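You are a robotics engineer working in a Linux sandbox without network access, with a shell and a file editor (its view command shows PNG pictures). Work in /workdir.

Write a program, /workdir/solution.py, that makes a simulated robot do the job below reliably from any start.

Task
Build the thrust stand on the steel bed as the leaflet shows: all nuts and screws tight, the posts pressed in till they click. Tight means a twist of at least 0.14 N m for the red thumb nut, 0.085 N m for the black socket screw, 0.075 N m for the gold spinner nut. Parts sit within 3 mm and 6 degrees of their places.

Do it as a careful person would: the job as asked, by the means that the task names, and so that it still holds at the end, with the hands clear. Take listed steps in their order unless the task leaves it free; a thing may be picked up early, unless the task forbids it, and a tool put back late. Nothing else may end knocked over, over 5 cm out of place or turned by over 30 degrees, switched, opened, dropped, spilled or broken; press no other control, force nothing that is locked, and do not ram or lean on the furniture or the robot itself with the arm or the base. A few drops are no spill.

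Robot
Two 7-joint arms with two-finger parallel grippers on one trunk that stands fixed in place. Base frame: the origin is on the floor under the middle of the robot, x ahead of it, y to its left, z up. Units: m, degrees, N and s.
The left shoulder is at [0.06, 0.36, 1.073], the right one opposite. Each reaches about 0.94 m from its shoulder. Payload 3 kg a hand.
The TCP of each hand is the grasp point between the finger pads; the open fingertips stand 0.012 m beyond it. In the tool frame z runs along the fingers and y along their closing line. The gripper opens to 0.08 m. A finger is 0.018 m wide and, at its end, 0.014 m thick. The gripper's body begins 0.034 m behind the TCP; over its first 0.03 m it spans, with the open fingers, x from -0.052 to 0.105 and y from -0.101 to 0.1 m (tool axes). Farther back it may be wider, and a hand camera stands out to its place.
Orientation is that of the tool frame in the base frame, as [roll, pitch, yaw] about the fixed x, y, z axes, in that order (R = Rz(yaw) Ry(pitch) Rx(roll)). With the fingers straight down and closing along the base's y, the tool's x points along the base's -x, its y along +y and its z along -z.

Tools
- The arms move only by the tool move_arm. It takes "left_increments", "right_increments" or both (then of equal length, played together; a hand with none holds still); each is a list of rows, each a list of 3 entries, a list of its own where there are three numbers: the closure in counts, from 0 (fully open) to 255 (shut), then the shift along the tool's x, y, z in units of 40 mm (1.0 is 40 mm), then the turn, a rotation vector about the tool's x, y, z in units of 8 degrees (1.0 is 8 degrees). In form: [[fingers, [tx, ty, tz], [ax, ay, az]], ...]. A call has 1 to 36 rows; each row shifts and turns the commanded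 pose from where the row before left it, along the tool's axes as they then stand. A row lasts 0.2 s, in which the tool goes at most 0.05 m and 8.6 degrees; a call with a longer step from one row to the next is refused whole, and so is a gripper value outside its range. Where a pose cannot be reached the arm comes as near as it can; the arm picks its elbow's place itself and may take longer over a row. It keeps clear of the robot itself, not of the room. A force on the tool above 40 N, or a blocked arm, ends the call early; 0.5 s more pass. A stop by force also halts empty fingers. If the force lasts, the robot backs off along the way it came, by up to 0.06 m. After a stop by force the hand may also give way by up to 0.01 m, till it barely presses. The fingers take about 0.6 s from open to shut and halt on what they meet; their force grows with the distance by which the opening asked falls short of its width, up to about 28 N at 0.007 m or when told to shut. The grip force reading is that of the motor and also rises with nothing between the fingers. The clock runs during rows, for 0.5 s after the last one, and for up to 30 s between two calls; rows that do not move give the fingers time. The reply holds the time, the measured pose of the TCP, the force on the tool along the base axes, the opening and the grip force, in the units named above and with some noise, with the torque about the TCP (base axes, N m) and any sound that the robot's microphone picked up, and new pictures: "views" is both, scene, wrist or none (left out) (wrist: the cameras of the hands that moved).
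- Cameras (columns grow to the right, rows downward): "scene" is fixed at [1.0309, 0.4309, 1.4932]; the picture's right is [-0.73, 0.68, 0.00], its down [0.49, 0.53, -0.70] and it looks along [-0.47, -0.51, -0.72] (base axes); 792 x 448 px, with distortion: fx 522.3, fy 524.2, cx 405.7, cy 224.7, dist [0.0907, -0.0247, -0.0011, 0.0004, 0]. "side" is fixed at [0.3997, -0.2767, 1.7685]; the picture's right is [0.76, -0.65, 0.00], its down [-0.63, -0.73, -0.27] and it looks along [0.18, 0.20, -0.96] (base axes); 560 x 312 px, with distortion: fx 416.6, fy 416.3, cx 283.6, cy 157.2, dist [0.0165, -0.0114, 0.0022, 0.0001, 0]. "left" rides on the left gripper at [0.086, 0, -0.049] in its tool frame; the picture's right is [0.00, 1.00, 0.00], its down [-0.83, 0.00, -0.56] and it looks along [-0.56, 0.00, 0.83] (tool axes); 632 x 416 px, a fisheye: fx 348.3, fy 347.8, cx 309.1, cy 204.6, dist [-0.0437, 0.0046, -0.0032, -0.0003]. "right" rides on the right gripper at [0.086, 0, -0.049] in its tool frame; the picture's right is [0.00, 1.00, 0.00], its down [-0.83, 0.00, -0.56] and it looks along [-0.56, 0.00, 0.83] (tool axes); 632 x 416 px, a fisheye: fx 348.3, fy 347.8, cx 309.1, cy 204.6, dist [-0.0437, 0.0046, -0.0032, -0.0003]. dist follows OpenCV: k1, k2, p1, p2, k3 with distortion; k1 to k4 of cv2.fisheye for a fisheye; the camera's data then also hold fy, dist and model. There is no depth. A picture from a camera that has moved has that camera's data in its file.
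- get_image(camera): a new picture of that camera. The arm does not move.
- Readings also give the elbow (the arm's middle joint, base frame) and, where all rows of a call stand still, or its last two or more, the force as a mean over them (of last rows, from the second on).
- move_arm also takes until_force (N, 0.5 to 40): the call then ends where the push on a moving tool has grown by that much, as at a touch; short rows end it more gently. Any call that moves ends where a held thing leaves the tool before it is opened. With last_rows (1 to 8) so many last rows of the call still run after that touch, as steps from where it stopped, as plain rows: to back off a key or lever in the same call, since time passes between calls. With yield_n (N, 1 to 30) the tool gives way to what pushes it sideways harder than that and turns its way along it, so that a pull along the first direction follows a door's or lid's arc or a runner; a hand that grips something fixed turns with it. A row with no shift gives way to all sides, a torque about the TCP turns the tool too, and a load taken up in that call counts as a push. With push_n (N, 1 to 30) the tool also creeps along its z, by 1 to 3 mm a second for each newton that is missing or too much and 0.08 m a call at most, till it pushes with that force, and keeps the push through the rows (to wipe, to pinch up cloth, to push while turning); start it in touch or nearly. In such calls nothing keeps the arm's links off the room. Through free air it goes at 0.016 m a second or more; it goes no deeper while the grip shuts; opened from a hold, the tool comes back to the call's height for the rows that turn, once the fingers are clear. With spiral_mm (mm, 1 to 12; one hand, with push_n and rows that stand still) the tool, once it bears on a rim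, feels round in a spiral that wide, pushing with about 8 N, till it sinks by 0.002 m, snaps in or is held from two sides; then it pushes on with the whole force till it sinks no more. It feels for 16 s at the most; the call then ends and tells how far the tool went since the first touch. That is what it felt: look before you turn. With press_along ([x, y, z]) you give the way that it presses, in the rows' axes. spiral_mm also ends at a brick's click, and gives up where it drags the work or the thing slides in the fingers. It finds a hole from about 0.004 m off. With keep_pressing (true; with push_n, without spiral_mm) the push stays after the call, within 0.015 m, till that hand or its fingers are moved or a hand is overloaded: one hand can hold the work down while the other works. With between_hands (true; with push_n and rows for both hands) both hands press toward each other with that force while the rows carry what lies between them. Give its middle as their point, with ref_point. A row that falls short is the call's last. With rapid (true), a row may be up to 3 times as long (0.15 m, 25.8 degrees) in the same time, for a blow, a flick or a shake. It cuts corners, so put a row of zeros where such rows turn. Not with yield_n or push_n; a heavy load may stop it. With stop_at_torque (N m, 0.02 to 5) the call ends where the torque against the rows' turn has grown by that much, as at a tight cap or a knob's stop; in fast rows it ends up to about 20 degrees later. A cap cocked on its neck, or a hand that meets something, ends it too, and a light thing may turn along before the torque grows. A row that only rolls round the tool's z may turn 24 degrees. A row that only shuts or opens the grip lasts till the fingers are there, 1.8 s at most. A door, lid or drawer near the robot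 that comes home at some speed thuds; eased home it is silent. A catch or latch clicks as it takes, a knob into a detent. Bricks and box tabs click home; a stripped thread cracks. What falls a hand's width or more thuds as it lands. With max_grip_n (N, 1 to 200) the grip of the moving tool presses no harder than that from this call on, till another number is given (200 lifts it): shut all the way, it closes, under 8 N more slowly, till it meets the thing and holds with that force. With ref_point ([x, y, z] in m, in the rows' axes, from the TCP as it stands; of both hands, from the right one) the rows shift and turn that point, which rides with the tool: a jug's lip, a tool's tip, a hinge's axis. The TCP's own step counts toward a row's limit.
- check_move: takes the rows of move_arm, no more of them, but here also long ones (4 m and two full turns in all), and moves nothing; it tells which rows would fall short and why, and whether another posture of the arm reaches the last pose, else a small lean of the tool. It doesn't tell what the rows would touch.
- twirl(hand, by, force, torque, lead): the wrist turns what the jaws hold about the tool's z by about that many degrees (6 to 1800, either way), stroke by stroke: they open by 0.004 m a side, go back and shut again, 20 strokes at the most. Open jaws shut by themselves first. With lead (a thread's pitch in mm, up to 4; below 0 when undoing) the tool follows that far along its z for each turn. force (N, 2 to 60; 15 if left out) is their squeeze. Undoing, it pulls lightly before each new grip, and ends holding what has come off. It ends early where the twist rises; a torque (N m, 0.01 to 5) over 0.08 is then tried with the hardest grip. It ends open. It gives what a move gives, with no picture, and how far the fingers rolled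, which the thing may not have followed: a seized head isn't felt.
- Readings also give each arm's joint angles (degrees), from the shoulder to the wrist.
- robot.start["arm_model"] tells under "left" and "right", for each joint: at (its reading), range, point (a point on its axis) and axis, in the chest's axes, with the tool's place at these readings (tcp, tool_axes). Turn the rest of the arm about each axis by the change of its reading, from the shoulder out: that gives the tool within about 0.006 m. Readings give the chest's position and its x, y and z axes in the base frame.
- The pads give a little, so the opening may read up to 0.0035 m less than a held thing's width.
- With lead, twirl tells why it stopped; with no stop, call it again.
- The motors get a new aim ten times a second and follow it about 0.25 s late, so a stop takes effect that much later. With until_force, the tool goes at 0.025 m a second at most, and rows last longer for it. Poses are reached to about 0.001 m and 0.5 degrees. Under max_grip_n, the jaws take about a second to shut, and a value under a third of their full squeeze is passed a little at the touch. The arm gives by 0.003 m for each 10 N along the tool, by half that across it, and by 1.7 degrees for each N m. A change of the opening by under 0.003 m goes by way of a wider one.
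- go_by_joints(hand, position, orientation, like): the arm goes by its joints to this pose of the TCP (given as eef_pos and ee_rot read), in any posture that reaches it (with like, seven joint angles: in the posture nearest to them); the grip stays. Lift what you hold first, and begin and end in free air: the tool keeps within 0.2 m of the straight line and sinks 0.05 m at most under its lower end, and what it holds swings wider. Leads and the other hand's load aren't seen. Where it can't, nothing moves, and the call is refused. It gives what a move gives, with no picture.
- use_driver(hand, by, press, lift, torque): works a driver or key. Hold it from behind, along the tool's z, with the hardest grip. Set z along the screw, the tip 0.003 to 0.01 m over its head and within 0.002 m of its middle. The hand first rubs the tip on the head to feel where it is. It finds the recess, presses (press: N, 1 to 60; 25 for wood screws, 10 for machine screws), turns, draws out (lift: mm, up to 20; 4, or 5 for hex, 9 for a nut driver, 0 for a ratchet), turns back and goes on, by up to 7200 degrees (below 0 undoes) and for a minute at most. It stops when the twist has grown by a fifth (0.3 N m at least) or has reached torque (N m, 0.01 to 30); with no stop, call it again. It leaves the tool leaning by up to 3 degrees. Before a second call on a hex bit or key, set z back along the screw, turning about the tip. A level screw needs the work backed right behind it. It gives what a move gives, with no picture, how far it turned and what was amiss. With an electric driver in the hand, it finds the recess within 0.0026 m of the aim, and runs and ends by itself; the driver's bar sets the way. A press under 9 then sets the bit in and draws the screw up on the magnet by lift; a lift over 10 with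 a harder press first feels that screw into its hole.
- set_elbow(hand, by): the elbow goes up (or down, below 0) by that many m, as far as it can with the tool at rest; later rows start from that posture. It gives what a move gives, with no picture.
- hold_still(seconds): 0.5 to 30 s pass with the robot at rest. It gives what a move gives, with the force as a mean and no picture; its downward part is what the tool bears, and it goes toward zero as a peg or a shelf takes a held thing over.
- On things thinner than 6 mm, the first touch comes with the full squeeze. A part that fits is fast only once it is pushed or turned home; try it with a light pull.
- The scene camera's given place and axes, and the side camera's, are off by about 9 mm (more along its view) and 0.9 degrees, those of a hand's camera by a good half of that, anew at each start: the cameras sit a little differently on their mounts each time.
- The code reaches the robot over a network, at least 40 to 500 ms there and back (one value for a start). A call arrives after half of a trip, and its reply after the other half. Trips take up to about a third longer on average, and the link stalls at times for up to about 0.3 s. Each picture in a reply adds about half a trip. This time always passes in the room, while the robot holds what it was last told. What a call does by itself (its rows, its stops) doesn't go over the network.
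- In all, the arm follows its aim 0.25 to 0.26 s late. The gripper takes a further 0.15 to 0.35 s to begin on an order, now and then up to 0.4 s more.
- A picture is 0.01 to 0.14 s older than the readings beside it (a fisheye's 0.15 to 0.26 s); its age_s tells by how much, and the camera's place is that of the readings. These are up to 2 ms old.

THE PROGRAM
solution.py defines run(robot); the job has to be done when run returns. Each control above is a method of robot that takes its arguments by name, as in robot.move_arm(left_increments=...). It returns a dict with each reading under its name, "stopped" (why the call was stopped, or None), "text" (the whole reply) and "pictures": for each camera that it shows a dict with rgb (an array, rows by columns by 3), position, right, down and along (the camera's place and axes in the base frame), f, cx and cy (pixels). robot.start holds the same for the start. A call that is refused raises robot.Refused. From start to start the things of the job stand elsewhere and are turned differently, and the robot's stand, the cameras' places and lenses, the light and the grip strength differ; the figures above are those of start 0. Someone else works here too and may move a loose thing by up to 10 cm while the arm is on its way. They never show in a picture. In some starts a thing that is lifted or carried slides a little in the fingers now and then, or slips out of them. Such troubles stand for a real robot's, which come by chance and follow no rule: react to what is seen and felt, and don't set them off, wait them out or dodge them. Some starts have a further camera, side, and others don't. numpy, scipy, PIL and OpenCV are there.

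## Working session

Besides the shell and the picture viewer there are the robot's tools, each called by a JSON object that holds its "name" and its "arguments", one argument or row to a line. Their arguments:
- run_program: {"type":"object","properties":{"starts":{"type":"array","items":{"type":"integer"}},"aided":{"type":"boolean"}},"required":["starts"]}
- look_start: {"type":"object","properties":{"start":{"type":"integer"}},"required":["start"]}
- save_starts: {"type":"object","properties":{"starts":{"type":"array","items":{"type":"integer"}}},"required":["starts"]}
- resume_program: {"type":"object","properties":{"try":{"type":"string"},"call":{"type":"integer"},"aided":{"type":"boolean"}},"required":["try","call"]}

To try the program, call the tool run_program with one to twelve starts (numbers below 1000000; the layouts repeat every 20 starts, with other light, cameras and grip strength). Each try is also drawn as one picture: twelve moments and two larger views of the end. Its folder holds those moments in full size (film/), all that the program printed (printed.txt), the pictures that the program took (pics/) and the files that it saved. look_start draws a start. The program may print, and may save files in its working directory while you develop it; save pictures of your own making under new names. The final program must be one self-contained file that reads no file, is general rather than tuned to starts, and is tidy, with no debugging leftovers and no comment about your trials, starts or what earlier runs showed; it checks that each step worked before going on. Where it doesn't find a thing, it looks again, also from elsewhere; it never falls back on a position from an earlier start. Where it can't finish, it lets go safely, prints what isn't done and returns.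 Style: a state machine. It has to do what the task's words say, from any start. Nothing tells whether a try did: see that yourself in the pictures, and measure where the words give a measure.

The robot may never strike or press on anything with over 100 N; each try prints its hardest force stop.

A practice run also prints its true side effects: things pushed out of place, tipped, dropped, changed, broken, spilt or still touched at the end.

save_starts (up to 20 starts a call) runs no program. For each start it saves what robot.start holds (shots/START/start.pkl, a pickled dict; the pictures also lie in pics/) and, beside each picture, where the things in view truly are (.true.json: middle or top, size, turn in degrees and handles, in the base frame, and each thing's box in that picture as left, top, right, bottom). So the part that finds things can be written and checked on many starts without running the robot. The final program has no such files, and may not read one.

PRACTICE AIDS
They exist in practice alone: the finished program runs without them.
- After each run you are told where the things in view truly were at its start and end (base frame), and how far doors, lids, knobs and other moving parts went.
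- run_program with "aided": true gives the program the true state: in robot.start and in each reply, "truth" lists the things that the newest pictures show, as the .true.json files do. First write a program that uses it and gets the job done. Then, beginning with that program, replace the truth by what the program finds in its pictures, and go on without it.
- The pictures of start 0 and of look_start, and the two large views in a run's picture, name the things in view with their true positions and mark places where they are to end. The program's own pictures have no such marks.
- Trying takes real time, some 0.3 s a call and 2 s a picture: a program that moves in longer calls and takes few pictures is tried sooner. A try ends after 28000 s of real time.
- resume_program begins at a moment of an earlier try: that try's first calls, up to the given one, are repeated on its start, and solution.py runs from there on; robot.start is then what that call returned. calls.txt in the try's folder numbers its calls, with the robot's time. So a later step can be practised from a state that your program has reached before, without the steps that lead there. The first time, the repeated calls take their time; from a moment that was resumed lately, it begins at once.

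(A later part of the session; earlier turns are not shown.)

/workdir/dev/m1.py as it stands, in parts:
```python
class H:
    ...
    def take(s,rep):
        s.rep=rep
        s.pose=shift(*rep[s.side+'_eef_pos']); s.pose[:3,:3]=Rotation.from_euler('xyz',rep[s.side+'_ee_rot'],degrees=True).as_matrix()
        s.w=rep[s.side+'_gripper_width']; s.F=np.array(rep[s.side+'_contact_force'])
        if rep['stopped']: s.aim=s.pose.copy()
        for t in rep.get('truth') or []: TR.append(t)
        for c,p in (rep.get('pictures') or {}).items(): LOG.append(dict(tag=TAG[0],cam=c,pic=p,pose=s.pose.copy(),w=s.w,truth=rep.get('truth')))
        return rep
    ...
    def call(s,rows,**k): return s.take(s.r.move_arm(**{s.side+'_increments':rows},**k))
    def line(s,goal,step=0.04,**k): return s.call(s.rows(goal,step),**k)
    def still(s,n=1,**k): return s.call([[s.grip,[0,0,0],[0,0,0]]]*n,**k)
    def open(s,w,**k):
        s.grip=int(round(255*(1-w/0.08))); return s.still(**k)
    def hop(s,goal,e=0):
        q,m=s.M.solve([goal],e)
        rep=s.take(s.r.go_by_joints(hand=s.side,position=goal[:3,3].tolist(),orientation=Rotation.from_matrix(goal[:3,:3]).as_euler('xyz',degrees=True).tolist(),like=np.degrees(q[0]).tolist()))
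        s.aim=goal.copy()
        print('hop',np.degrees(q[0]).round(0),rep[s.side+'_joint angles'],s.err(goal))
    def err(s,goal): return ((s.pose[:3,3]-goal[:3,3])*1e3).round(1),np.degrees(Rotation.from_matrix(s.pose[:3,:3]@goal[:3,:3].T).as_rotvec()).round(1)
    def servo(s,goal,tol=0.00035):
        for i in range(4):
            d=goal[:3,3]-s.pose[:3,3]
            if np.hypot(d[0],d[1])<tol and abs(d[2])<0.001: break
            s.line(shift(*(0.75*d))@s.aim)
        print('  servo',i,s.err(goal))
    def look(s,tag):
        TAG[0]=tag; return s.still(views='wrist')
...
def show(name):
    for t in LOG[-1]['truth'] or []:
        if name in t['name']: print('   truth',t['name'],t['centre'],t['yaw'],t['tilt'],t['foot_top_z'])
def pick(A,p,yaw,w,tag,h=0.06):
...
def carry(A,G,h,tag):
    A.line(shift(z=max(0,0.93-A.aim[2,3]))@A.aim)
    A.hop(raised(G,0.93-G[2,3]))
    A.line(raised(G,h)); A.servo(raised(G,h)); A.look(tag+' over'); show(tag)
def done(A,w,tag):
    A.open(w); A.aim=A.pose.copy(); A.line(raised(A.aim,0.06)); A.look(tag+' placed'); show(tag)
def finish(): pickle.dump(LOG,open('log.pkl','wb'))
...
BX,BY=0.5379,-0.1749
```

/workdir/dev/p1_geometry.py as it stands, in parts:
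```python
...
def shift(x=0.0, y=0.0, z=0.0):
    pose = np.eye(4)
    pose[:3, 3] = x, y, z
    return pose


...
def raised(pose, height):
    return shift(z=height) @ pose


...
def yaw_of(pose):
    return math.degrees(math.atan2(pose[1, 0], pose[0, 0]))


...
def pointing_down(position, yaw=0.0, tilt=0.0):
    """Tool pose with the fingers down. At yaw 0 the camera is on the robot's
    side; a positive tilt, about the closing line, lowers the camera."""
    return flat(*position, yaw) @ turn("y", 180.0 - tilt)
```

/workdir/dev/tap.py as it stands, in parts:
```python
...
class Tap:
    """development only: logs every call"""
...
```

```bash
cd /workdir; head -30 runs/007_start11/printed.txt | cut -c1-200; cat > dev/lg.sh <<'EOF'
#!/bin/bash
# compact log view: lg.sh run from to
sed -n "${2:-1},${3:-\$}p" /workdir/runs/$1*/log.txt | sed -e "s/'right_increments': //; s/'left_increments': /L /; s/'hand': 'right', //; s/'position.*'like': [^]]*]//; s/move_arm //; s/the commanded pose is now the measured one//; s/'//g; s/, /,/g" | cut -c1-${4:-420}
EOF
chmod +x dev/lg.sh; dev/lg.sh 007 1 22 200;  dev/lg.sh 007 | grep -n -E "twirl|until|spiral"
```

```text
hop [-47. -37.   0. 142.   0.  75. -47.] [-45.4, -37.5, -1.5, 142.1, -1.1, 75.4, -46.1] (array([-0.5,  0.1,  0.1]), array([0.1, 0.1, 0.2]))
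hop [ 42.  -3.   0. 146.  -0.  37. -27.] [37.1, -2.9, 5.0, 145.8, 0.5, 37.1, -27.5] (array([-0.2, -0.1, -0.3]), array([ 0.1, -0. ,  0.2]))
   truth brass spacer block [0.396, -0.057, 0.746] -111.0 0 [0.74, 0.752]
  servo 3 (array([-0.4, -0.2, -0.4]), array([ 0.1, -0. ,  0. ]))
  at (array([ 0. ,  1. , -0.6]), array([ 0.1, -0. ,  0. ]))
  gripped 0.0236 (array([ 0. ,  1. , -0.6]), array([ 0.1, -0. ,  0. ]))
   truth brass spacer block [0.396, -0.057, 0.807] -111.0 0 [0.801, 0.813]
hop [ 31.  13.   0. 124.  -0.  43. -59.] [31.9, 12.9, -0.7, 124.4, 0.2, 42.8, -58.6] (array([ 0.5,  0. , -0.8]), array([-0.1,  0.1, -0.2]))
  servo 3 (array([ 0.5, -0.2,  0.4]), array([-0.1,  0.1, -0.3]))
   truth brass spacer block [0.538, -0.07, 0.809] -90.0 0 [0.803, 0.815]
(array([ 0.6,  0.2, -0.9]), array([-0.1,  0. , -0.3])) [-0.5  0.4  0.5]
   truth brass spacer block [0.538, -0.07, 0.756] -90.0 0 [0.75, 0.762]
hop [ 35. -24.   0. 167.  -0.  37. -46.] [34.5, -24.2, 0.8, 167.5, 0.5, 36.6, -46.3] (array([-0.1, -0.4, -0.4]), array([ 0.1, -0.1, -0. ]))
   truth load cell [0.33, -0.17, 0.753] 81.0 0 [0.74, 0.767]
  servo 3 (array([ 0. ,  0.4, -0.3]), array([-0. ,  0. ,  0.1]))
  at (array([-0.6, -0.8,  0.7]), array([-0. ,  0. ,  0.1]))
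  gripped 0.024 (array([-0.7, -0.9,  0.7]), array([ 0.1, -0. ,  0.1]))
   truth load cell [0.33, -0.17, 0.813] 81.0 0 [0.8, 0.827]
hop [ 27.   9.   0. 130.  -0.  41. 117.] [23.9, 9.1, 2.7, 129.8, -0.4, 41.1, 116.4] (array([-0.2,  0.3,  0. ]), array([0.1, 0.1, 0.4]))
  servo 3 (array([ 0.6,  0.3, -0.8]), array([ 0.1,  0.1, -0.1]))
   truth load cell [0.538, -0.121, 0.814] -90.0 0 [0.8, 0.827]
(array([-0.1, -0.3,  0.8]), array([ 0.2,  0.1, -0.1])) [ 0.4  0.7 -1.7]
   truth load cell [0.538, -0.122, 0.775] -90.0 0 [0.762, 0.789]
hop [ 26. -11.   0. 154.  -0.  36.  26.] [27.6, -10.5, -1.5, 154.5, -0.2, 35.9, 26.3] (array([-0.1,  0.4, -0.1]), array([ 0.2, -0. , -0.1]))
   truth red thumb nut [0.423, -0.182, 0.747] -84.0 0 [0.74, 0.754]
   truth red thumb nut [0.381, 0.057, 0.747] 19.0 0 [0.74, 0.754]
  servo 2 (array([-0.2,  0.2, -0.5]), array([ 0.2, -0. , -0.2]))
  at (array([-1.3, -0.4,  0.4]), array([ 0.2, -0. , -0.2]))
  gripped 0.019 (array([-1.2, -0.4,  0.3]), array([ 0.2, -0. , -0.2]))
   truth red thumb nut [0.423, -0.181, 0.808] -83.0 0 [0.8, 0.815]
#1 [1] go_by_joints {hand: left,} t2.7 p[0.2995,0.6201,1.1501] r[179.9,-0.1,-179.8] F[-0.5,0.3,-0.4] M[0.02,-0.01,-0.02] w0.0799 gf0.1  
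#2 [2] {1 rows g127} t3.9 p[0.5721,-0.3681,0.9986] r[-180.0,0.0,180.0] F[-0.4,0.4,-0.3] M[0.01,0.01,0.01] w0.0400 gf0.2  
#3 [3] go_by_joints {} t6.0 p[0.3958,-0.0571,0.9297] r[180.0,0.1,-110.8] F[0.4,0.1,0.2] M[-0.04,0.03,0.01] w0.0400 gf0.0  
#4 [4] {3 rows g127} t7.2 p[0.3967,-0.0576,0.8164] r[179.9,0.1,-111.0] F[0.2,1.1,0.9] M[0.0,-0.03,0.01] w0.0400 gf0.0  
#5 [7] {1 rows g127,views: wrist} t8.0 p[0.3966,-0.0578,0.8164] r[-180.0,0.1,-111.0] F[0.5,1.0,0.1] M[-0.01,-0.02,-0.01] w0.0400 gf0.0  
#6 [7] {2 rows g127} t9.0 p[0.3967,-0.0596,0.777] r[-180.0,0.1,-111.0] F[-0.2,0.5,0.1] M[0.0,-0.02,0.0] w0.0400 gf0.1  
#7 [8] {1 rows g127} t9.8 p[0.3959,-0.0575,0.7757] r[-180.0,0.1,-111.0] F[0.0,0.6,0.3] M[0.01,-0.01,0.0] w0.0400 gf0.1  
#8 [8] {1 rows g127} t10.6 p[0.3957,-0.056,0.7756] r[-180.0,0.1,-111.0] F[-0.7,0.5,-0.7] M[-0.01,-0.04,0.02] w0.0400 gf0.0  
#9 [8] {1 rows g127} t11.4 p[0.3957,-0.0561,0.7756] r[-180.0,0.1,-111.0] F[0.2,0.5,-0.8] M[0.03,-0.02,0.01] w0.0400 gf0.1  
#10 [10] {1 rows g127} t12.2 p[0.3956,-0.0572,0.7756] r[-180.0,0.1,-111.0] F[0.6,0.1,-0.2] M[0.01,0.01,-0.02] w0.0400 gf0.2  
#11 [10] {3 rows g127} t13.3 p[0.396,-0.056,0.7554] r[-180.0,0.1,-111.0] F[0.4,0.3,0.3] M[-0.01,-0.03,-0.01] w0.0400 gf0.0  
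#12 [11] {1 rows g255} t14.7 p[0.396,-0.056,0.7554] r[-180.0,0.1,-111.0] F[0.3,-1.0,1.0] M[-0.02,-0.02,0.02] w0.0236 gf33.5  
#13 [12] {3 rows g255} t15.9 p[0.396,-0.0563,0.8161] r[179.9,0.1,-111.0] F[0.7,-0.7,-1.7] M[0.04,0.01,-0.03] w0.0236 gf34.2  
#14 [14] {1 rows g255,views: wrist} t16.7 p[0.396,-0.0562,0.8161] r[-180.0,0.1,-111.0] F[0.5,0.6,-1.3] M[0.0,-0.01,-0.04] w0.0236 gf33.5  
#15 [15] {3 rows g255} t17.9 p[0.3962,-0.0573,0.9286] r[179.9,0.1,-111.0] F[0.5,0.4,-1.7] M[-0.05,0.04,0.03] w0.0236 gf34.2  
#16 [17] go_by_joints {} t19.5 p[0.5384,-0.0694,0.9292] r[179.9,-0.1,-90.2] F[-0.5,-0.6,-1.2] M[-0.01,0.02,0.0] w0.0236 gf33.7  
#17 [18] {3 rows g255} t20.7 p[0.5347,-0.0705,0.8186] r[180.0,0.0,-90.3] F[0.9,-0.4,-1.1] M[0.0,-0.03,0.0] w0.0236 gf33.5  
#18 [19] {1 rows g255} t21.4 p[0.5388,-0.0696,0.8178] r[179.9,-0.1,-90.3] F[0.2,0.1,-2.3] M[0.0,0.04,0.04] w0.0236 gf33.8  
#19 [19] {1 rows g255} t22.2 p[0.5386,-0.0683,0.8183] r[179.9,-0.1,-90.3] F[-0.8,0.1,-1.4] M[0.04,0.0,0.0] w0.0236 gf33.9  
#20 [21] {1 rows g255} t23.0 p[0.5384,-0.0695,0.8177] r[179.9,-0.1,-90.3] F[-0.3,0.8,-1.6] M[0.0,-0.01,0.01] w0.0236 gf34.7  
#21 [21] {1 rows g255} t23.8 p[0.5384,-0.0696,0.8184] r[179.9,-0.1,-90.3] F[-0.1,0.3,-0.4] M[-0.01,0.04,-0.01] w0.0236 gf33.6  
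#22 [23] {1 rows g255,views: wrist} t24.6 p[0.5384,-0.0696,0.8183] r[179.9,-0.1,-90.3] F[-0.5,0.9,-0.9] M[-0.02,0.0,0.02] w0.0236 gf34.0  
23:#23 [26] {2 rows g255,until_force: 3} t27.7 p[0.5385,-0.0692,0.7651] r[180.0,-0.1,-90.3] F[-0.5,0.4,0.5] M[-0.03,-0.02,0.08] w0.0236 gf34.1 STOP stopped in row 2 (right hand): the force on the tool changed by as much as was asked; the commanded pose now lies on the rows line,as far along as the tool got stopped in row 2 (right hand): the force on the tool changed by as much as was asked; the commanded pose now lies o
48:#48 [62] {2 rows g255,until_force: 3} t58.2 p[0.5378,-0.1217,0.7788] r[-179.9,-0.2,89.9] F[0.4,0.7,-1.7] M[0.0,0.0,-0.01] w0.0240 gf33.8 STOP stopped in row 2 (right hand): the force on the tool changed by as much as was asked; the commanded pose now lies on the rows line,as far along as the tool got stopped in row 2 (right hand): the force on the tool changed by as much as was asked; the commanded pose now lies on t
71:#71 [88] {1 rows g255,until_force: 3} t83.5 p[0.5378,-0.0929,0.8085] r[179.8,0.1,179.8] F[0.1,-0.6,0.6] M[0.0,-0.03,0.01] w0.0189 gf34.0 STOP stopped in row 1 (right hand): the force on the tool changed by as much as was asked; the commanded pose now lies on the rows line,as far along as the tool got stopped in row 1 (right hand): the force on the tool changed by as much as was asked; the commanded pose now lies on t
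72:#72 [153] twirl {by: 1800,lead: 1.0,torque: 0.2,force: 15} t145.9 p[0.5382,-0.093,0.8053] r[-180.0,-0.1,69.0] F[0.2,-0.6,-0.1] M[0.01,-0.01,-0.01] w0.0312 gf0.1  fingers rolled: 1010.0 | strokes: 7
73:#73 [233] twirl {by: 1800,lead: 1.0,torque: 0.2,force: 15} t206.9 p[0.5379,-0.093,0.8039] r[-179.9,0.0,68.6] F[0.2,-0.2,0.1] M[-0.01,-0.01,0.02] w0.0312 gf0.0  fingers rolled: 900.0 | strokes: 6
74:#74 [322] twirl {by: 1800,lead: 1.0,torque: 0.2,force: 15} t281.4 p[0.5384,-0.093,0.8031] r[-179.8,-0.7,-158.8] F[0.1,0.4,0.0] M[-0.01,-0.05,0.0] w0.0308 gf0.1 STOP the twist at the wrist rose to the torque asked for fingers rolled: 762.0 | strokes: 7 | stopped: the twist at the wrist rose to the torque asked for
97:#97 [354] {1 rows g255,until_force: 3} t305.6 p[0.5381,-0.0461,0.8042] r[179.9,0.1,-179.8] F[0.2,1.0,-0.9] M[-0.01,0.02,0.02] w0.0187 gf34.0 STOP stopped in row 1 (right hand): the force on the tool changed by as much as was asked; the commanded pose now lies on the rows line,as far along as the tool got stopped in row 1 (right hand): the force on the tool changed by as much as was asked; the commanded pose now lies 
98:#98 [428] twirl {by: 1800,lead: 1.0,torque: 0.2,force: 15} t367.5 p[0.5376,-0.0459,0.8022] r[-179.8,0.4,79.4] F[0.0,0.6,-0.2] M[-0.01,0.0,0.01] w0.0310 gf0.0  fingers rolled: 1000.0 | strokes: 7
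99:#99 [518] twirl {by: 1800,lead: 1.0,torque: 0.2,force: 15} t429.1 p[0.5377,-0.0462,0.8005] r[-179.5,-0.1,79.2] F[-0.2,-0.1,0.5] M[-0.01,0.03,-0.04] w0.0310 gf0.1  fingers rolled: 900.0 | strokes: 6
100:#100 [602] twirl {by: 1800,lead: 1.0,torque: 0.2,force: 15} t492.0 p[0.5376,-0.0465,0.8003] r[-179.5,-0.7,79.0] F[0.4,0.1,-0.1] M[-0.02,-0.01,-0.01] w0.0304 gf0.1  fingers rolled: 900.0 | strokes: 6
101:#101 [679] twirl {by: 1800,lead: 1.0,torque: 0.2,force: 15} t555.7 p[0.5376,-0.0454,0.7995] r[-179.5,-1.3,79.2] F[0.4,0.4,-0.6] M[0.03,0.02,0.02] w0.0311 gf0.1  fingers rolled: 900.0 | strokes: 6
```

```bash
cd /workdir/dev; cat > m1b.py <<'EOF'
def run(robot):
    robot=Tap(robot)
    A=H(robot,'right'); L=H(robot,'left')
    try:
        G=pointing_down([BX,BY+0.129,0.784+0.015],yaw_of(A.pose)-180)
        A.line(G); A.servo(G)
        r=A.take(robot.twirl(hand='right',by=1800,lead=1.0,torque=0.2,force=15)); print(A.err(G),A.F,A.w)
        A.aim=A.pose.copy()
        done(A,0.034,'thumb')
        # motor
        p=[0.342,-0.370,0.758]; G=pointing_down(p,59)
        A.grip=int(255*(1-0.048/0.08)); A.line(shift(z=max(0,0.93-A.aim[2,3]))@A.aim)
        A.hop(raised(G,0.93-p[2]),0.18)
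        A.line(raised(G,0.07)); print(A.err(raised(G,0.07)),A.rep['right_joint angles']); A.look('motor hover')
        A.line(raised(G,0.0),step=0.02); A.servo(G); print(A.rep['right_joint angles'])
        A.grip=255; A.still(); print('  gripped',A.w,A.err(G))
        A.line(raised(A.aim,0.06),step=0.02); A.look('motor held'); show('motor')
        A.line(shift(z=max(0,0.93-A.aim[2,3]))@A.aim); print(A.rep['right_joint angles'])
        G=pointing_down([BX,BY,0.784-0.006+0.018],90)
        carry(A,G,0.014,'motor')
        A.line(raised(A.aim,-0.018),until_force=3); print(A.err(G),A.F)
        if A.pose[2,3]>G[2,3]+0.003:
            A.still(4,push_n=8,spiral_mm=4); print(A.err(G),A.F)
        done(A,0.048,'motor')
        for p,u,yaw,py in (([0.409,-0.340,0.763],0.024,-90,-90),([0.515,-0.422,0.763],-0.024,90,175)):
            p=np.array(p)+pointing_down([0,0,0],py)[:3,0]*0.002
            pick(A,p,py,0.022,'screw')
            G=pointing_down([BX,BY+u+np.sign(u)*0.002,0.784+0.023],yaw)
            carry(A,G,0.014,'screw')
            A.line(raised(A.aim,-0.018),until_force=3); print(A.err(G),A.F)
            if A.pose[2,3]>G[2,3]+0.003:
                A.still(4,push_n=8,spiral_mm=3); print(A.err(G),A.F)
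            done(A,0.02,'screw')
        pick(A,[0.458,-0.427,0.872],0,0.045,'driver',0.07)
        z0=0.872-0.744
        for u in (0.024,-0.024):
            G=pointing_down([BX,BY+u,0.802+z0],0)
            A.line(shift(z=max(0,0.97-A.aim[2,3]))@A.aim)
            A.hop(raised(G,0.97-G[2,3]))
            A.line(raised(G,0.006)); A.servo(raised(G,0.006)); A.look('driver over'); show('driver'); show('screw')
            for k in range(5):
                r=A.take(robot.use_driver(hand='right',by=3600,press=10,lift=5,torque=0.13)); print(A.err(G),A.F,A.w); A.aim=A.pose.copy()
                A.look('driver on'); show('driver'); show('screw')
                if r['stopped']: break
                tip=A.pose@np.array([0,0,z0,1])
                A.line(pointing_down(tip[:3]+[0,0,z0],yaw_of(A.pose)-180))
            A.line(raised(A.aim,0.03))
    finally: finish()
EOF
cat p1_geometry.py p4_arm.py tap.py m1.py m1b.py > ../solution.py
```

```text
(no output)
```

{"name": "resume_program", "arguments": {
  "try": "runs/007_start11",
  "call": 101,
  "aided": true
}}

```text
start 11: the program crashed; ended at 641 s after 17 calls; force stops 0; side effects: ts motor is still touched; picture: runs/008_start11/film.png
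truly, at the start (base frame, m): brass spacer block middle [0.396, -0.057, 0.746], turned -111.0 degrees; load cell middle [0.33, -0.17, 0.753], turned 81.0 degrees; mounted motor middle [0.342, -0.37, 0.764], turned -121.0 degrees; pink propeller middle [0.578, -0.377, 0.757], turned -78.0 degrees; guard ring middle [0.573, 0.118, 0.748], turned 16.0 degrees; red thumb nut middle [0.423, -0.182, 0.747], turned -84.0 degrees; red thumb nut middle [0.381, 0.057, 0.747], turned 19.0 degrees; black socket screw middle [0.515, -0.422, 0.749], turned -112.0 degrees; black socket screw middle [0.409, -0.34, 0.749], turned 85.0 degrees; guard post middle [0.44, 0.135, 0.784], turned -90.0 degrees; guard post middle [0.44, 0.09, 0.784], turned -90.0 degrees; guard post middle [0.44, 0.045, 0.784], turned -90.0 degrees; gold spinner nut middle [0.63, -0.32, 0.751], turned 87.0 degrees; blue hex driver middle [0.458, -0.427, 0.815], turned -90.0 degrees; leaflet middle [0.791, -0.228, 0.873], turned -94.0 degrees; steel bed middle [0.538, -0.145, 0.768], turned -90.0 degrees
truly, at the end (base frame, m): brass spacer block middle [0.538, -0.07, 0.756], turned -90.0 degrees; load cell middle [0.537, -0.122, 0.775], turned -90.0 degrees; mounted motor middle [0.342, -0.368, 0.936], turned -121.0 degrees; pink propeller middle [0.578, -0.377, 0.757], turned -78.0 degrees; guard ring middle [0.573, 0.118, 0.748], turned 16.0 degrees; red thumb nut middle [0.537, -0.093, 0.791], turned 157.0 degrees; red thumb nut middle [0.537, -0.046, 0.791], turned 3.0 degrees; black socket screw middle [0.515, -0.422, 0.749], turned -112.0 degrees; black socket screw middle [0.409, -0.34, 0.749], turned 85.0 degrees; guard post middle [0.44, 0.135, 0.784], turned -90.0 degrees; guard post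 middle [0.44, 0.09, 0.784], turned -90.0 degrees; guard post middle [0.44, 0.045, 0.784], turned -90.0 degrees; gold spinner nut middle [0.63, -0.32, 0.751], turned 87.0 degrees; blue hex driver middle [0.458, -0.427, 0.815], turned -90.0 degrees; steel bed middle [0.538, -0.144, 0.768], turned -90.0 degrees; teal mailer front wall middle [0.358, 0.59, 0.741], turned to 0.0 degrees (shut 90.0, open 0.0)
truly, parts that move: teal mailer front wall turns from 90 (shut) to 0 (open) degrees: 0 at the start, 0 to 0 on the way, 0 at the end; teal mailer right inner wall turns from 90 (shut) to 0 (open) degrees: -0 at the start, -0 to -0 on the way, -0 at the end
  servo 0 (array([-0.2, -0.1, -0.3]), array([ 0.1, -0. ,  0. ]))
(array([ 0. , -2.6,  0.3]), array([ 0.2, -0. ,  0.2])) [-0.6 -0.3  0.3] 0.0312
   truth red thumb nut [0.537, -0.093, 0.791] 157.0 0 [0.784, 0.798]
   truth red thumb nut [0.537, -0.046, 0.791] 3.0 0 [0.784, 0.798]
hop [ 138.   48. -128.  172.   47.   53.  -94.] [136.6, 49.5, -126.5, 172.1, 48.5, 54.4, -94.4] (array([-0.3, -0.5,  0.1]), array([-0.2,  0. , -0.1]))
(array([-0.4,  0.5, -0.2]), array([-0.2,  0. , -0.1])) [117.1, 18.0, -100.6, 172.2, 57.9, 20.7, -99.1]
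  servo 1 (array([ 0.1, -0.2, -0.3]), array([-0.2,  0.2, -0.2]))
[40.8, 19.6, -22.8, 161.7, 87.5, 7.4, -127.1]
  gripped 0.0317 (array([ 0.2,  0.5, -0.3]), array([-0.2,  0.2, -0.2]))
   truth mounted motor [0.342, -0.372, 0.824] -121.0 0 [0.8, 0.848]
[130.8, 56.1, -119.5, 170.9, 55.5, 61.0, -98.8]
Traceback (most recent call last):
  File "solution.py", line 305, in run
    carry(A,G,0.014,'motor')
    ~~~~~^^^^^^^^^^^^^^^^^^^
  File "solution.py", line 278, in carry
    A.hop(raised(G,0.93-G[2,3]))
    ~~~~~^^^^^^^^^^^^^^^^^^^^^^^
  File "solution.py", line 247, in hop
    rep=s.take(s.r.go_by_joints(hand=s.side,position=goal[:3,3].tolist(),orientation=Rotation.from_matrix(goal[:3,:3]).as_euler('xyz',degrees=True).tolist(),like=np.degrees(q[0]).tolist()))
               ~~~~~~~~~~~~~~~~^^^^^^^^^^^^^^^^^^^^^^^^^^^^^^^^^^^^^^^^^^^^^^^^^^^^^^^^^^^^^^^^^^^^^^^^^^^^^^^^^^^^^^^^^^^^^^^^^^^^^^^^^^^^^^^^^^^^^^^^^^^^^^^^^^^^^^^^^^^^^^^^^^^^^^^^^^^^^
  File "solution.py", line 210, in call
    try: rep=fn(**k)
             ~~^^^^^
Refused: it found no way there; nothing moved
```

```bash
cd /workdir/dev; tail -4 ../runs/008_start11/calls.txt; ./lg.sh 008 1 3 400 | tail -2
python3 - <<'EOF'
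s=open('m1b.py').read()
a=s.index("        G=pointing_down([BX,BY+0.129"); b=s.index("        G=pointing_down([BX,BY,0.784-0.006+0.018],90)")
s=s[:a]+"        A.line(shift(0.1,0.05,0)@A.aim); print(A.rep['right_joint angles'])\n"+s[b:]
open('m1c.py','w').write(s)
EOF
cat p1_geometry.py p4_arm.py tap.py m1.py m1c.py > ../solution.py
```

```text
114 638.2 s move_arm
115 639.0 s move_arm
116 640.3 s move_arm
117 641.1 s move_arm
#2 [93] twirl {by: 1800,lead: 1.0,torque: 0.2,force: 15} t619.3 p[0.5379,-0.0485,0.7993] r[180.0,-0.2,79.4] F[-0.6,-0.3,0.3] M[-0.02,0.01,-0.01] w0.0312 gf0.0  fingers rolled: 900.0 | strokes: 6
#3 [95] {1 rows g147} t620.6 p[0.5379,-0.0485,0.7993] r[180.0,-0.2,79.4] F[1.0,0.1,-0.2] M[-0.02,-0.01,0.0] w0.0342 gf0.0  
```

```bash
cd /workdir/dev; cat > m1d.py <<'EOF'
def run(robot):
    robot=Tap(robot)
    A=H(robot,'right'); L=H(robot,'left')
    try:
      for u in (0.129,0.082):
        G=pointing_down([BX,BY+u,0.784+0.015],130)
        A.open(0.032)
        A.line(raised(A.aim,0.03)); A.hop(raised(G,0.03))
        A.line(G); A.servo(G); A.look('a'); show('thumb')
        A.grip=255; A.still(); 
        r=robot.hold_still(seconds=1); print(A.w,r['right_moment'],r['right_contact_force'])
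        for k in range(10):
            r=A.call([[255,[0,0,0],[0,0,0.25 if k<5 else 1]]]+[[255,[0,0,0],[0,0,0]]]*4)
            print(k,r['right_ee_rot'],r['right_moment'],r['right_contact_force'],r['stopped'])
            if abs(r['right_moment'][2])>0.22: break
        A.look('a'); show('thumb'); A.aim=A.pose.copy()
    finally: finish()
EOF
cat p1_geometry.py p4_arm.py tap.py m1.py m1d.py > ../solution.py
```

```text
(no output)
```

{"name": "resume_program", "arguments": {
  "try": "runs/007_start11",
  "call": 101,
  "aided": true
}}

```text
start 11: the program ran to its end; ended at 615 s after 42 calls; force stops 0; side effects: ts nut0 is still touched; picture: runs/009_start11/film.png
truly, at the start (base frame, m): brass spacer block middle [0.396, -0.057, 0.746], turned -111.0 degrees; load cell middle [0.33, -0.17, 0.753], turned 81.0 degrees; mounted motor middle [0.342, -0.37, 0.764], turned -121.0 degrees; pink propeller middle [0.578, -0.377, 0.757], turned -78.0 degrees; guard ring middle [0.573, 0.118, 0.748], turned 16.0 degrees; red thumb nut middle [0.423, -0.182, 0.747], turned -84.0 degrees; red thumb nut middle [0.381, 0.057, 0.747], turned 19.0 degrees; black socket screw middle [0.515, -0.422, 0.749], turned -112.0 degrees; black socket screw middle [0.409, -0.34, 0.749], turned 85.0 degrees; guard post middle [0.44, 0.135, 0.784], turned -90.0 degrees; guard post middle [0.44, 0.09, 0.784], turned -90.0 degrees; guard post middle [0.44, 0.045, 0.784], turned -90.0 degrees; gold spinner nut middle [0.63, -0.32, 0.751], turned 87.0 degrees; blue hex driver middle [0.458, -0.427, 0.815], turned -90.0 degrees; leaflet middle [0.791, -0.228, 0.873], turned -94.0 degrees; steel bed middle [0.538, -0.145, 0.768], turned -90.0 degrees
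truly, at the end (base frame, m): brass spacer block middle [0.538, -0.07, 0.756], turned -90.0 degrees; load cell middle [0.537, -0.122, 0.775], turned -90.0 degrees; mounted motor middle [0.342, -0.37, 0.764], turned -121.0 degrees; pink propeller middle [0.578, -0.377, 0.757], turned -78.0 degrees; guard ring middle [0.573, 0.118, 0.748], turned 16.0 degrees; red thumb nut middle [0.538, -0.093, 0.791], turned 148.0 degrees; red thumb nut middle [0.537, -0.046, 0.791], turned -5.0 degrees; black socket screw middle [0.515, -0.422, 0.749], turned -112.0 degrees; black socket screw middle [0.409, -0.34, 0.749], turned 85.0 degrees; guard post middle [0.44, 0.135, 0.784], turned -90.0 degrees; guard post middle [0.44, 0.09, 0.784], turned -90.0 degrees; guard post middle [0.44, 0.045, 0.784], turned -90.0 degrees; gold spinner nut middle [0.63, -0.32, 0.751], turned 87.0 degrees; steel bed middle [0.538, -0.144, 0.768], turned -90.0 degrees; leaflet middle [0.791, -0.228, 0.873], turned -94.0 degrees; teal mailer front wall middle [0.358, 0.59, 0.741], turned to 0.0 degrees (shut 90.0, open 0.0)
truly, parts that move: teal mailer front wall turns from 90 (shut) to 0 (open) degrees: 0 at the start, 0 to 0 on the way, 0 at the end
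hop [ 33.  26.  -0. 122.  -0.  31. -97.] [32.3, 26.1, 1.0, 122.4, -0.8, 31.6, -96.1] (array([ 0. ,  0.1, -0.1]), array([-0.1,  0.1, -0. ]))
  servo 3 (array([ 0.2,  0.3, -0.5]), array([-0.1,  0.1, -0. ]))
   truth red thumb nut [0.538, -0.093, 0.791] 157.0 0 [0.784, 0.798]
   truth red thumb nut [0.537, -0.046, 0.791] 9.0 0 [0.784, 0.798]
0.0193 [0.0, 0.02, 0.01] [-2.2, -1.6, 0.4]
0 [179.8, 0.0, -52.0] [0.06, -0.12, 0.08] [-2.0, -3.0, 1.1] None
1 [179.6, 0.0, -53.9] [0.05, -0.08, 0.08] [-3.5, -3.7, -0.4] None
2 [179.9, 0.0, -55.9] [0.03, -0.09, 0.0] [-3.0, -3.4, 0.3] None
3 [179.7, 0.0, -58.0] [-0.1, 0.1, 0.05] [-3.8, -2.6, -0.7] None
4 [179.8, 0.2, -60.2] [-0.02, 0.02, -0.04] [-3.1, -3.8, 1.3] None
5 [179.9, -0.1, -67.7] [0.02, 0.02, 0.07] [-1.9, -3.9, 0.8] None
6 [179.7, -0.1, -75.8] [-0.04, -0.01, 0.06] [-3.2, -0.5, -0.5] None
7 [179.8, -0.2, -83.7] [-0.01, 0.02, 0.11] [-3.5, -0.8, -0.1] None
8 [179.7, 0.0, -92.0] [0.04, 0.07, 0.02] [-4.4, -0.4, 0.5] None
9 [-180.0, -0.1, -99.9] [-0.08, 0.11, 0.02] [-2.0, -2.5, -0.1] None
   truth red thumb nut [0.538, -0.093, 0.791] 157.0 0 [0.784, 0.798]
   truth red thumb nut [0.537, -0.046, 0.791] -5.0 0 [0.784, 0.798]
hop [  29.   23.   -0.  128.   -0.   29. -101.] [28.9, 23.1, 0.3, 127.7, -0.1, 29.1, -100.7] (array([ 0. , -0.1, -0.2]), array([ 0.1, -0.1, -0. ]))
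  servo 2 (array([-0.1,  0.3,  0.3]), array([-0. , -0. , -0.2]))
   truth red thumb nut [0.538, -0.093, 0.791] 157.0 0 [0.784, 0.798]
   truth red thumb nut [0.537, -0.046, 0.791] -5.0 0 [0.784, 0.798]
0.0193 [0.09, -0.09, 0.0] [-2.3, -1.1, 0.0]
0 [180.0, 0.0, -52.0] [0.06, -0.09, 0.07] [-1.9, -0.6, 3.1] None
1 [179.9, 0.0, -53.9] [0.04, -0.05, 0.07] [-2.6, -3.6, 4.8] None
2 [179.9, 0.0, -56.1] [-0.01, 0.04, 0.08] [-1.0, -2.8, 4.1] None
3 [179.9, 0.1, -57.8] [0.03, 0.0, 0.05] [1.3, 1.4, 0.3] None
4 [179.9, 0.1, -59.8] [-0.04, 0.1, 0.0] [-0.2, -0.8, 1.6] None
5 [179.9, 0.1, -67.8] [0.02, 0.01, 0.02] [-2.6, -1.3, 2.1] None
6 [179.9, 0.2, -75.8] [0.04, 0.11, 0.13] [-2.8, -2.1, 2.2] None
7 [-180.0, 0.2, -83.7] [0.04, -0.18, 0.1] [-1.3, -1.1, 1.1] None
8 [180.0, 0.0, -91.9] [-0.01, -0.05, 0.04] [-2.9, -0.3, 1.5] None
9 [179.9, 0.0, -100.2] [-0.04, -0.06, -0.01] [-4.9, 0.6, 1.9] None
   truth red thumb nut [0.538, -0.093, 0.791] 148.0 0 [0.784, 0.798]
   truth red thumb nut [0.537, -0.046, 0.791] -5.0 0 [0.784, 0.798]
```

```bash
cd /workdir; ls; ls dev runs; cat dev/p1_geometry.py
```

```text
dev
pics
runs
shots
solution.py
start0
v
dev:
ba0.py
ba1.py
base.py
cam.py
e1.py
e2.py
e3.py
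e4.py
e5.py
fix11.npy
lg.sh
m1.py
m1a.py
m1b.py
m1c.py
m1d.py
m2.py
meas.py
p1_geometry.py
p4_arm.py
sheet.py
t_arm.py
tap.py
wall.py

runs:
002_start11
003_start11
004_start11
005_start11
006_start11
007_start11
008_start11
009_start11
"""Builds the thrust stand of the leaflet with a two-armed robot.

A state machine walks through the leaflet's steps. Every part is found with a
hand camera by fitting its shape to the pictures, is looked at again just
before it is gripped and once more in the fingers, is set in by feel, and is
checked in its place before the next step begins.
"""
import math

import cv2
import numpy as np
from scipy.spatial.transform import Rotation

MM = 0.001
UP = np.array([0.0, 0.0, 1.0])


# --------------------------------------------------------------------------
# Poses (4 x 4 matrices)
# --------------------------------------------------------------------------

def shift(x=0.0, y=0.0, z=0.0):
    pose = np.eye(4)
    pose[:3, 3] = x, y, z
    return pose


def turn(axis, degrees):
    pose = np.eye(4)
    pose[:3, :3] = Rotation.from_euler(axis, degrees, degrees=True).as_matrix()
    return pose


def flat(x, y, z, yaw=0.0):
    return shift(x, y, z) @ turn("z", yaw)


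def raised(pose, height):
    return shift(z=height) @ pose


def inverse(pose):
    return np.linalg.inv(pose)


def apply(pose, points):
    return np.asarray(points, float) @ pose[:3, :3].T + pose[:3, 3]


def yaw_of(pose):
    return math.degrees(math.atan2(pose[1, 0], pose[0, 0]))


def lean_of(pose):
    """Angle between the pose's z axis and straight up."""
    return math.degrees(math.acos(np.clip(pose[2, 2], -1, 1)))


def wrap(angle, period=360.0):
    return (angle + period / 2) % period - period / 2


def angle_between(a, b):
    return math.degrees(Rotation.from_matrix(a[:3, :3].T @ b[:3, :3]).magnitude())


def distance(a, b):
    return float(np.linalg.norm(a[:3, 3] - b[:3, 3]))


def unit(vectors):
    vectors = np.asarray(vectors, float)
    return vectors / (np.linalg.norm(vectors, axis=-1, keepdims=True) + 1e-12)


def pointing_down(position, yaw=0.0, tilt=0.0):
    """Tool pose with the fingers down. At yaw 0 the camera is on the robot's
    side; a positive tilt, about the closing line, lowers the camera."""
    return flat(*position, yaw) @ turn("y", 180.0 - tilt)
```

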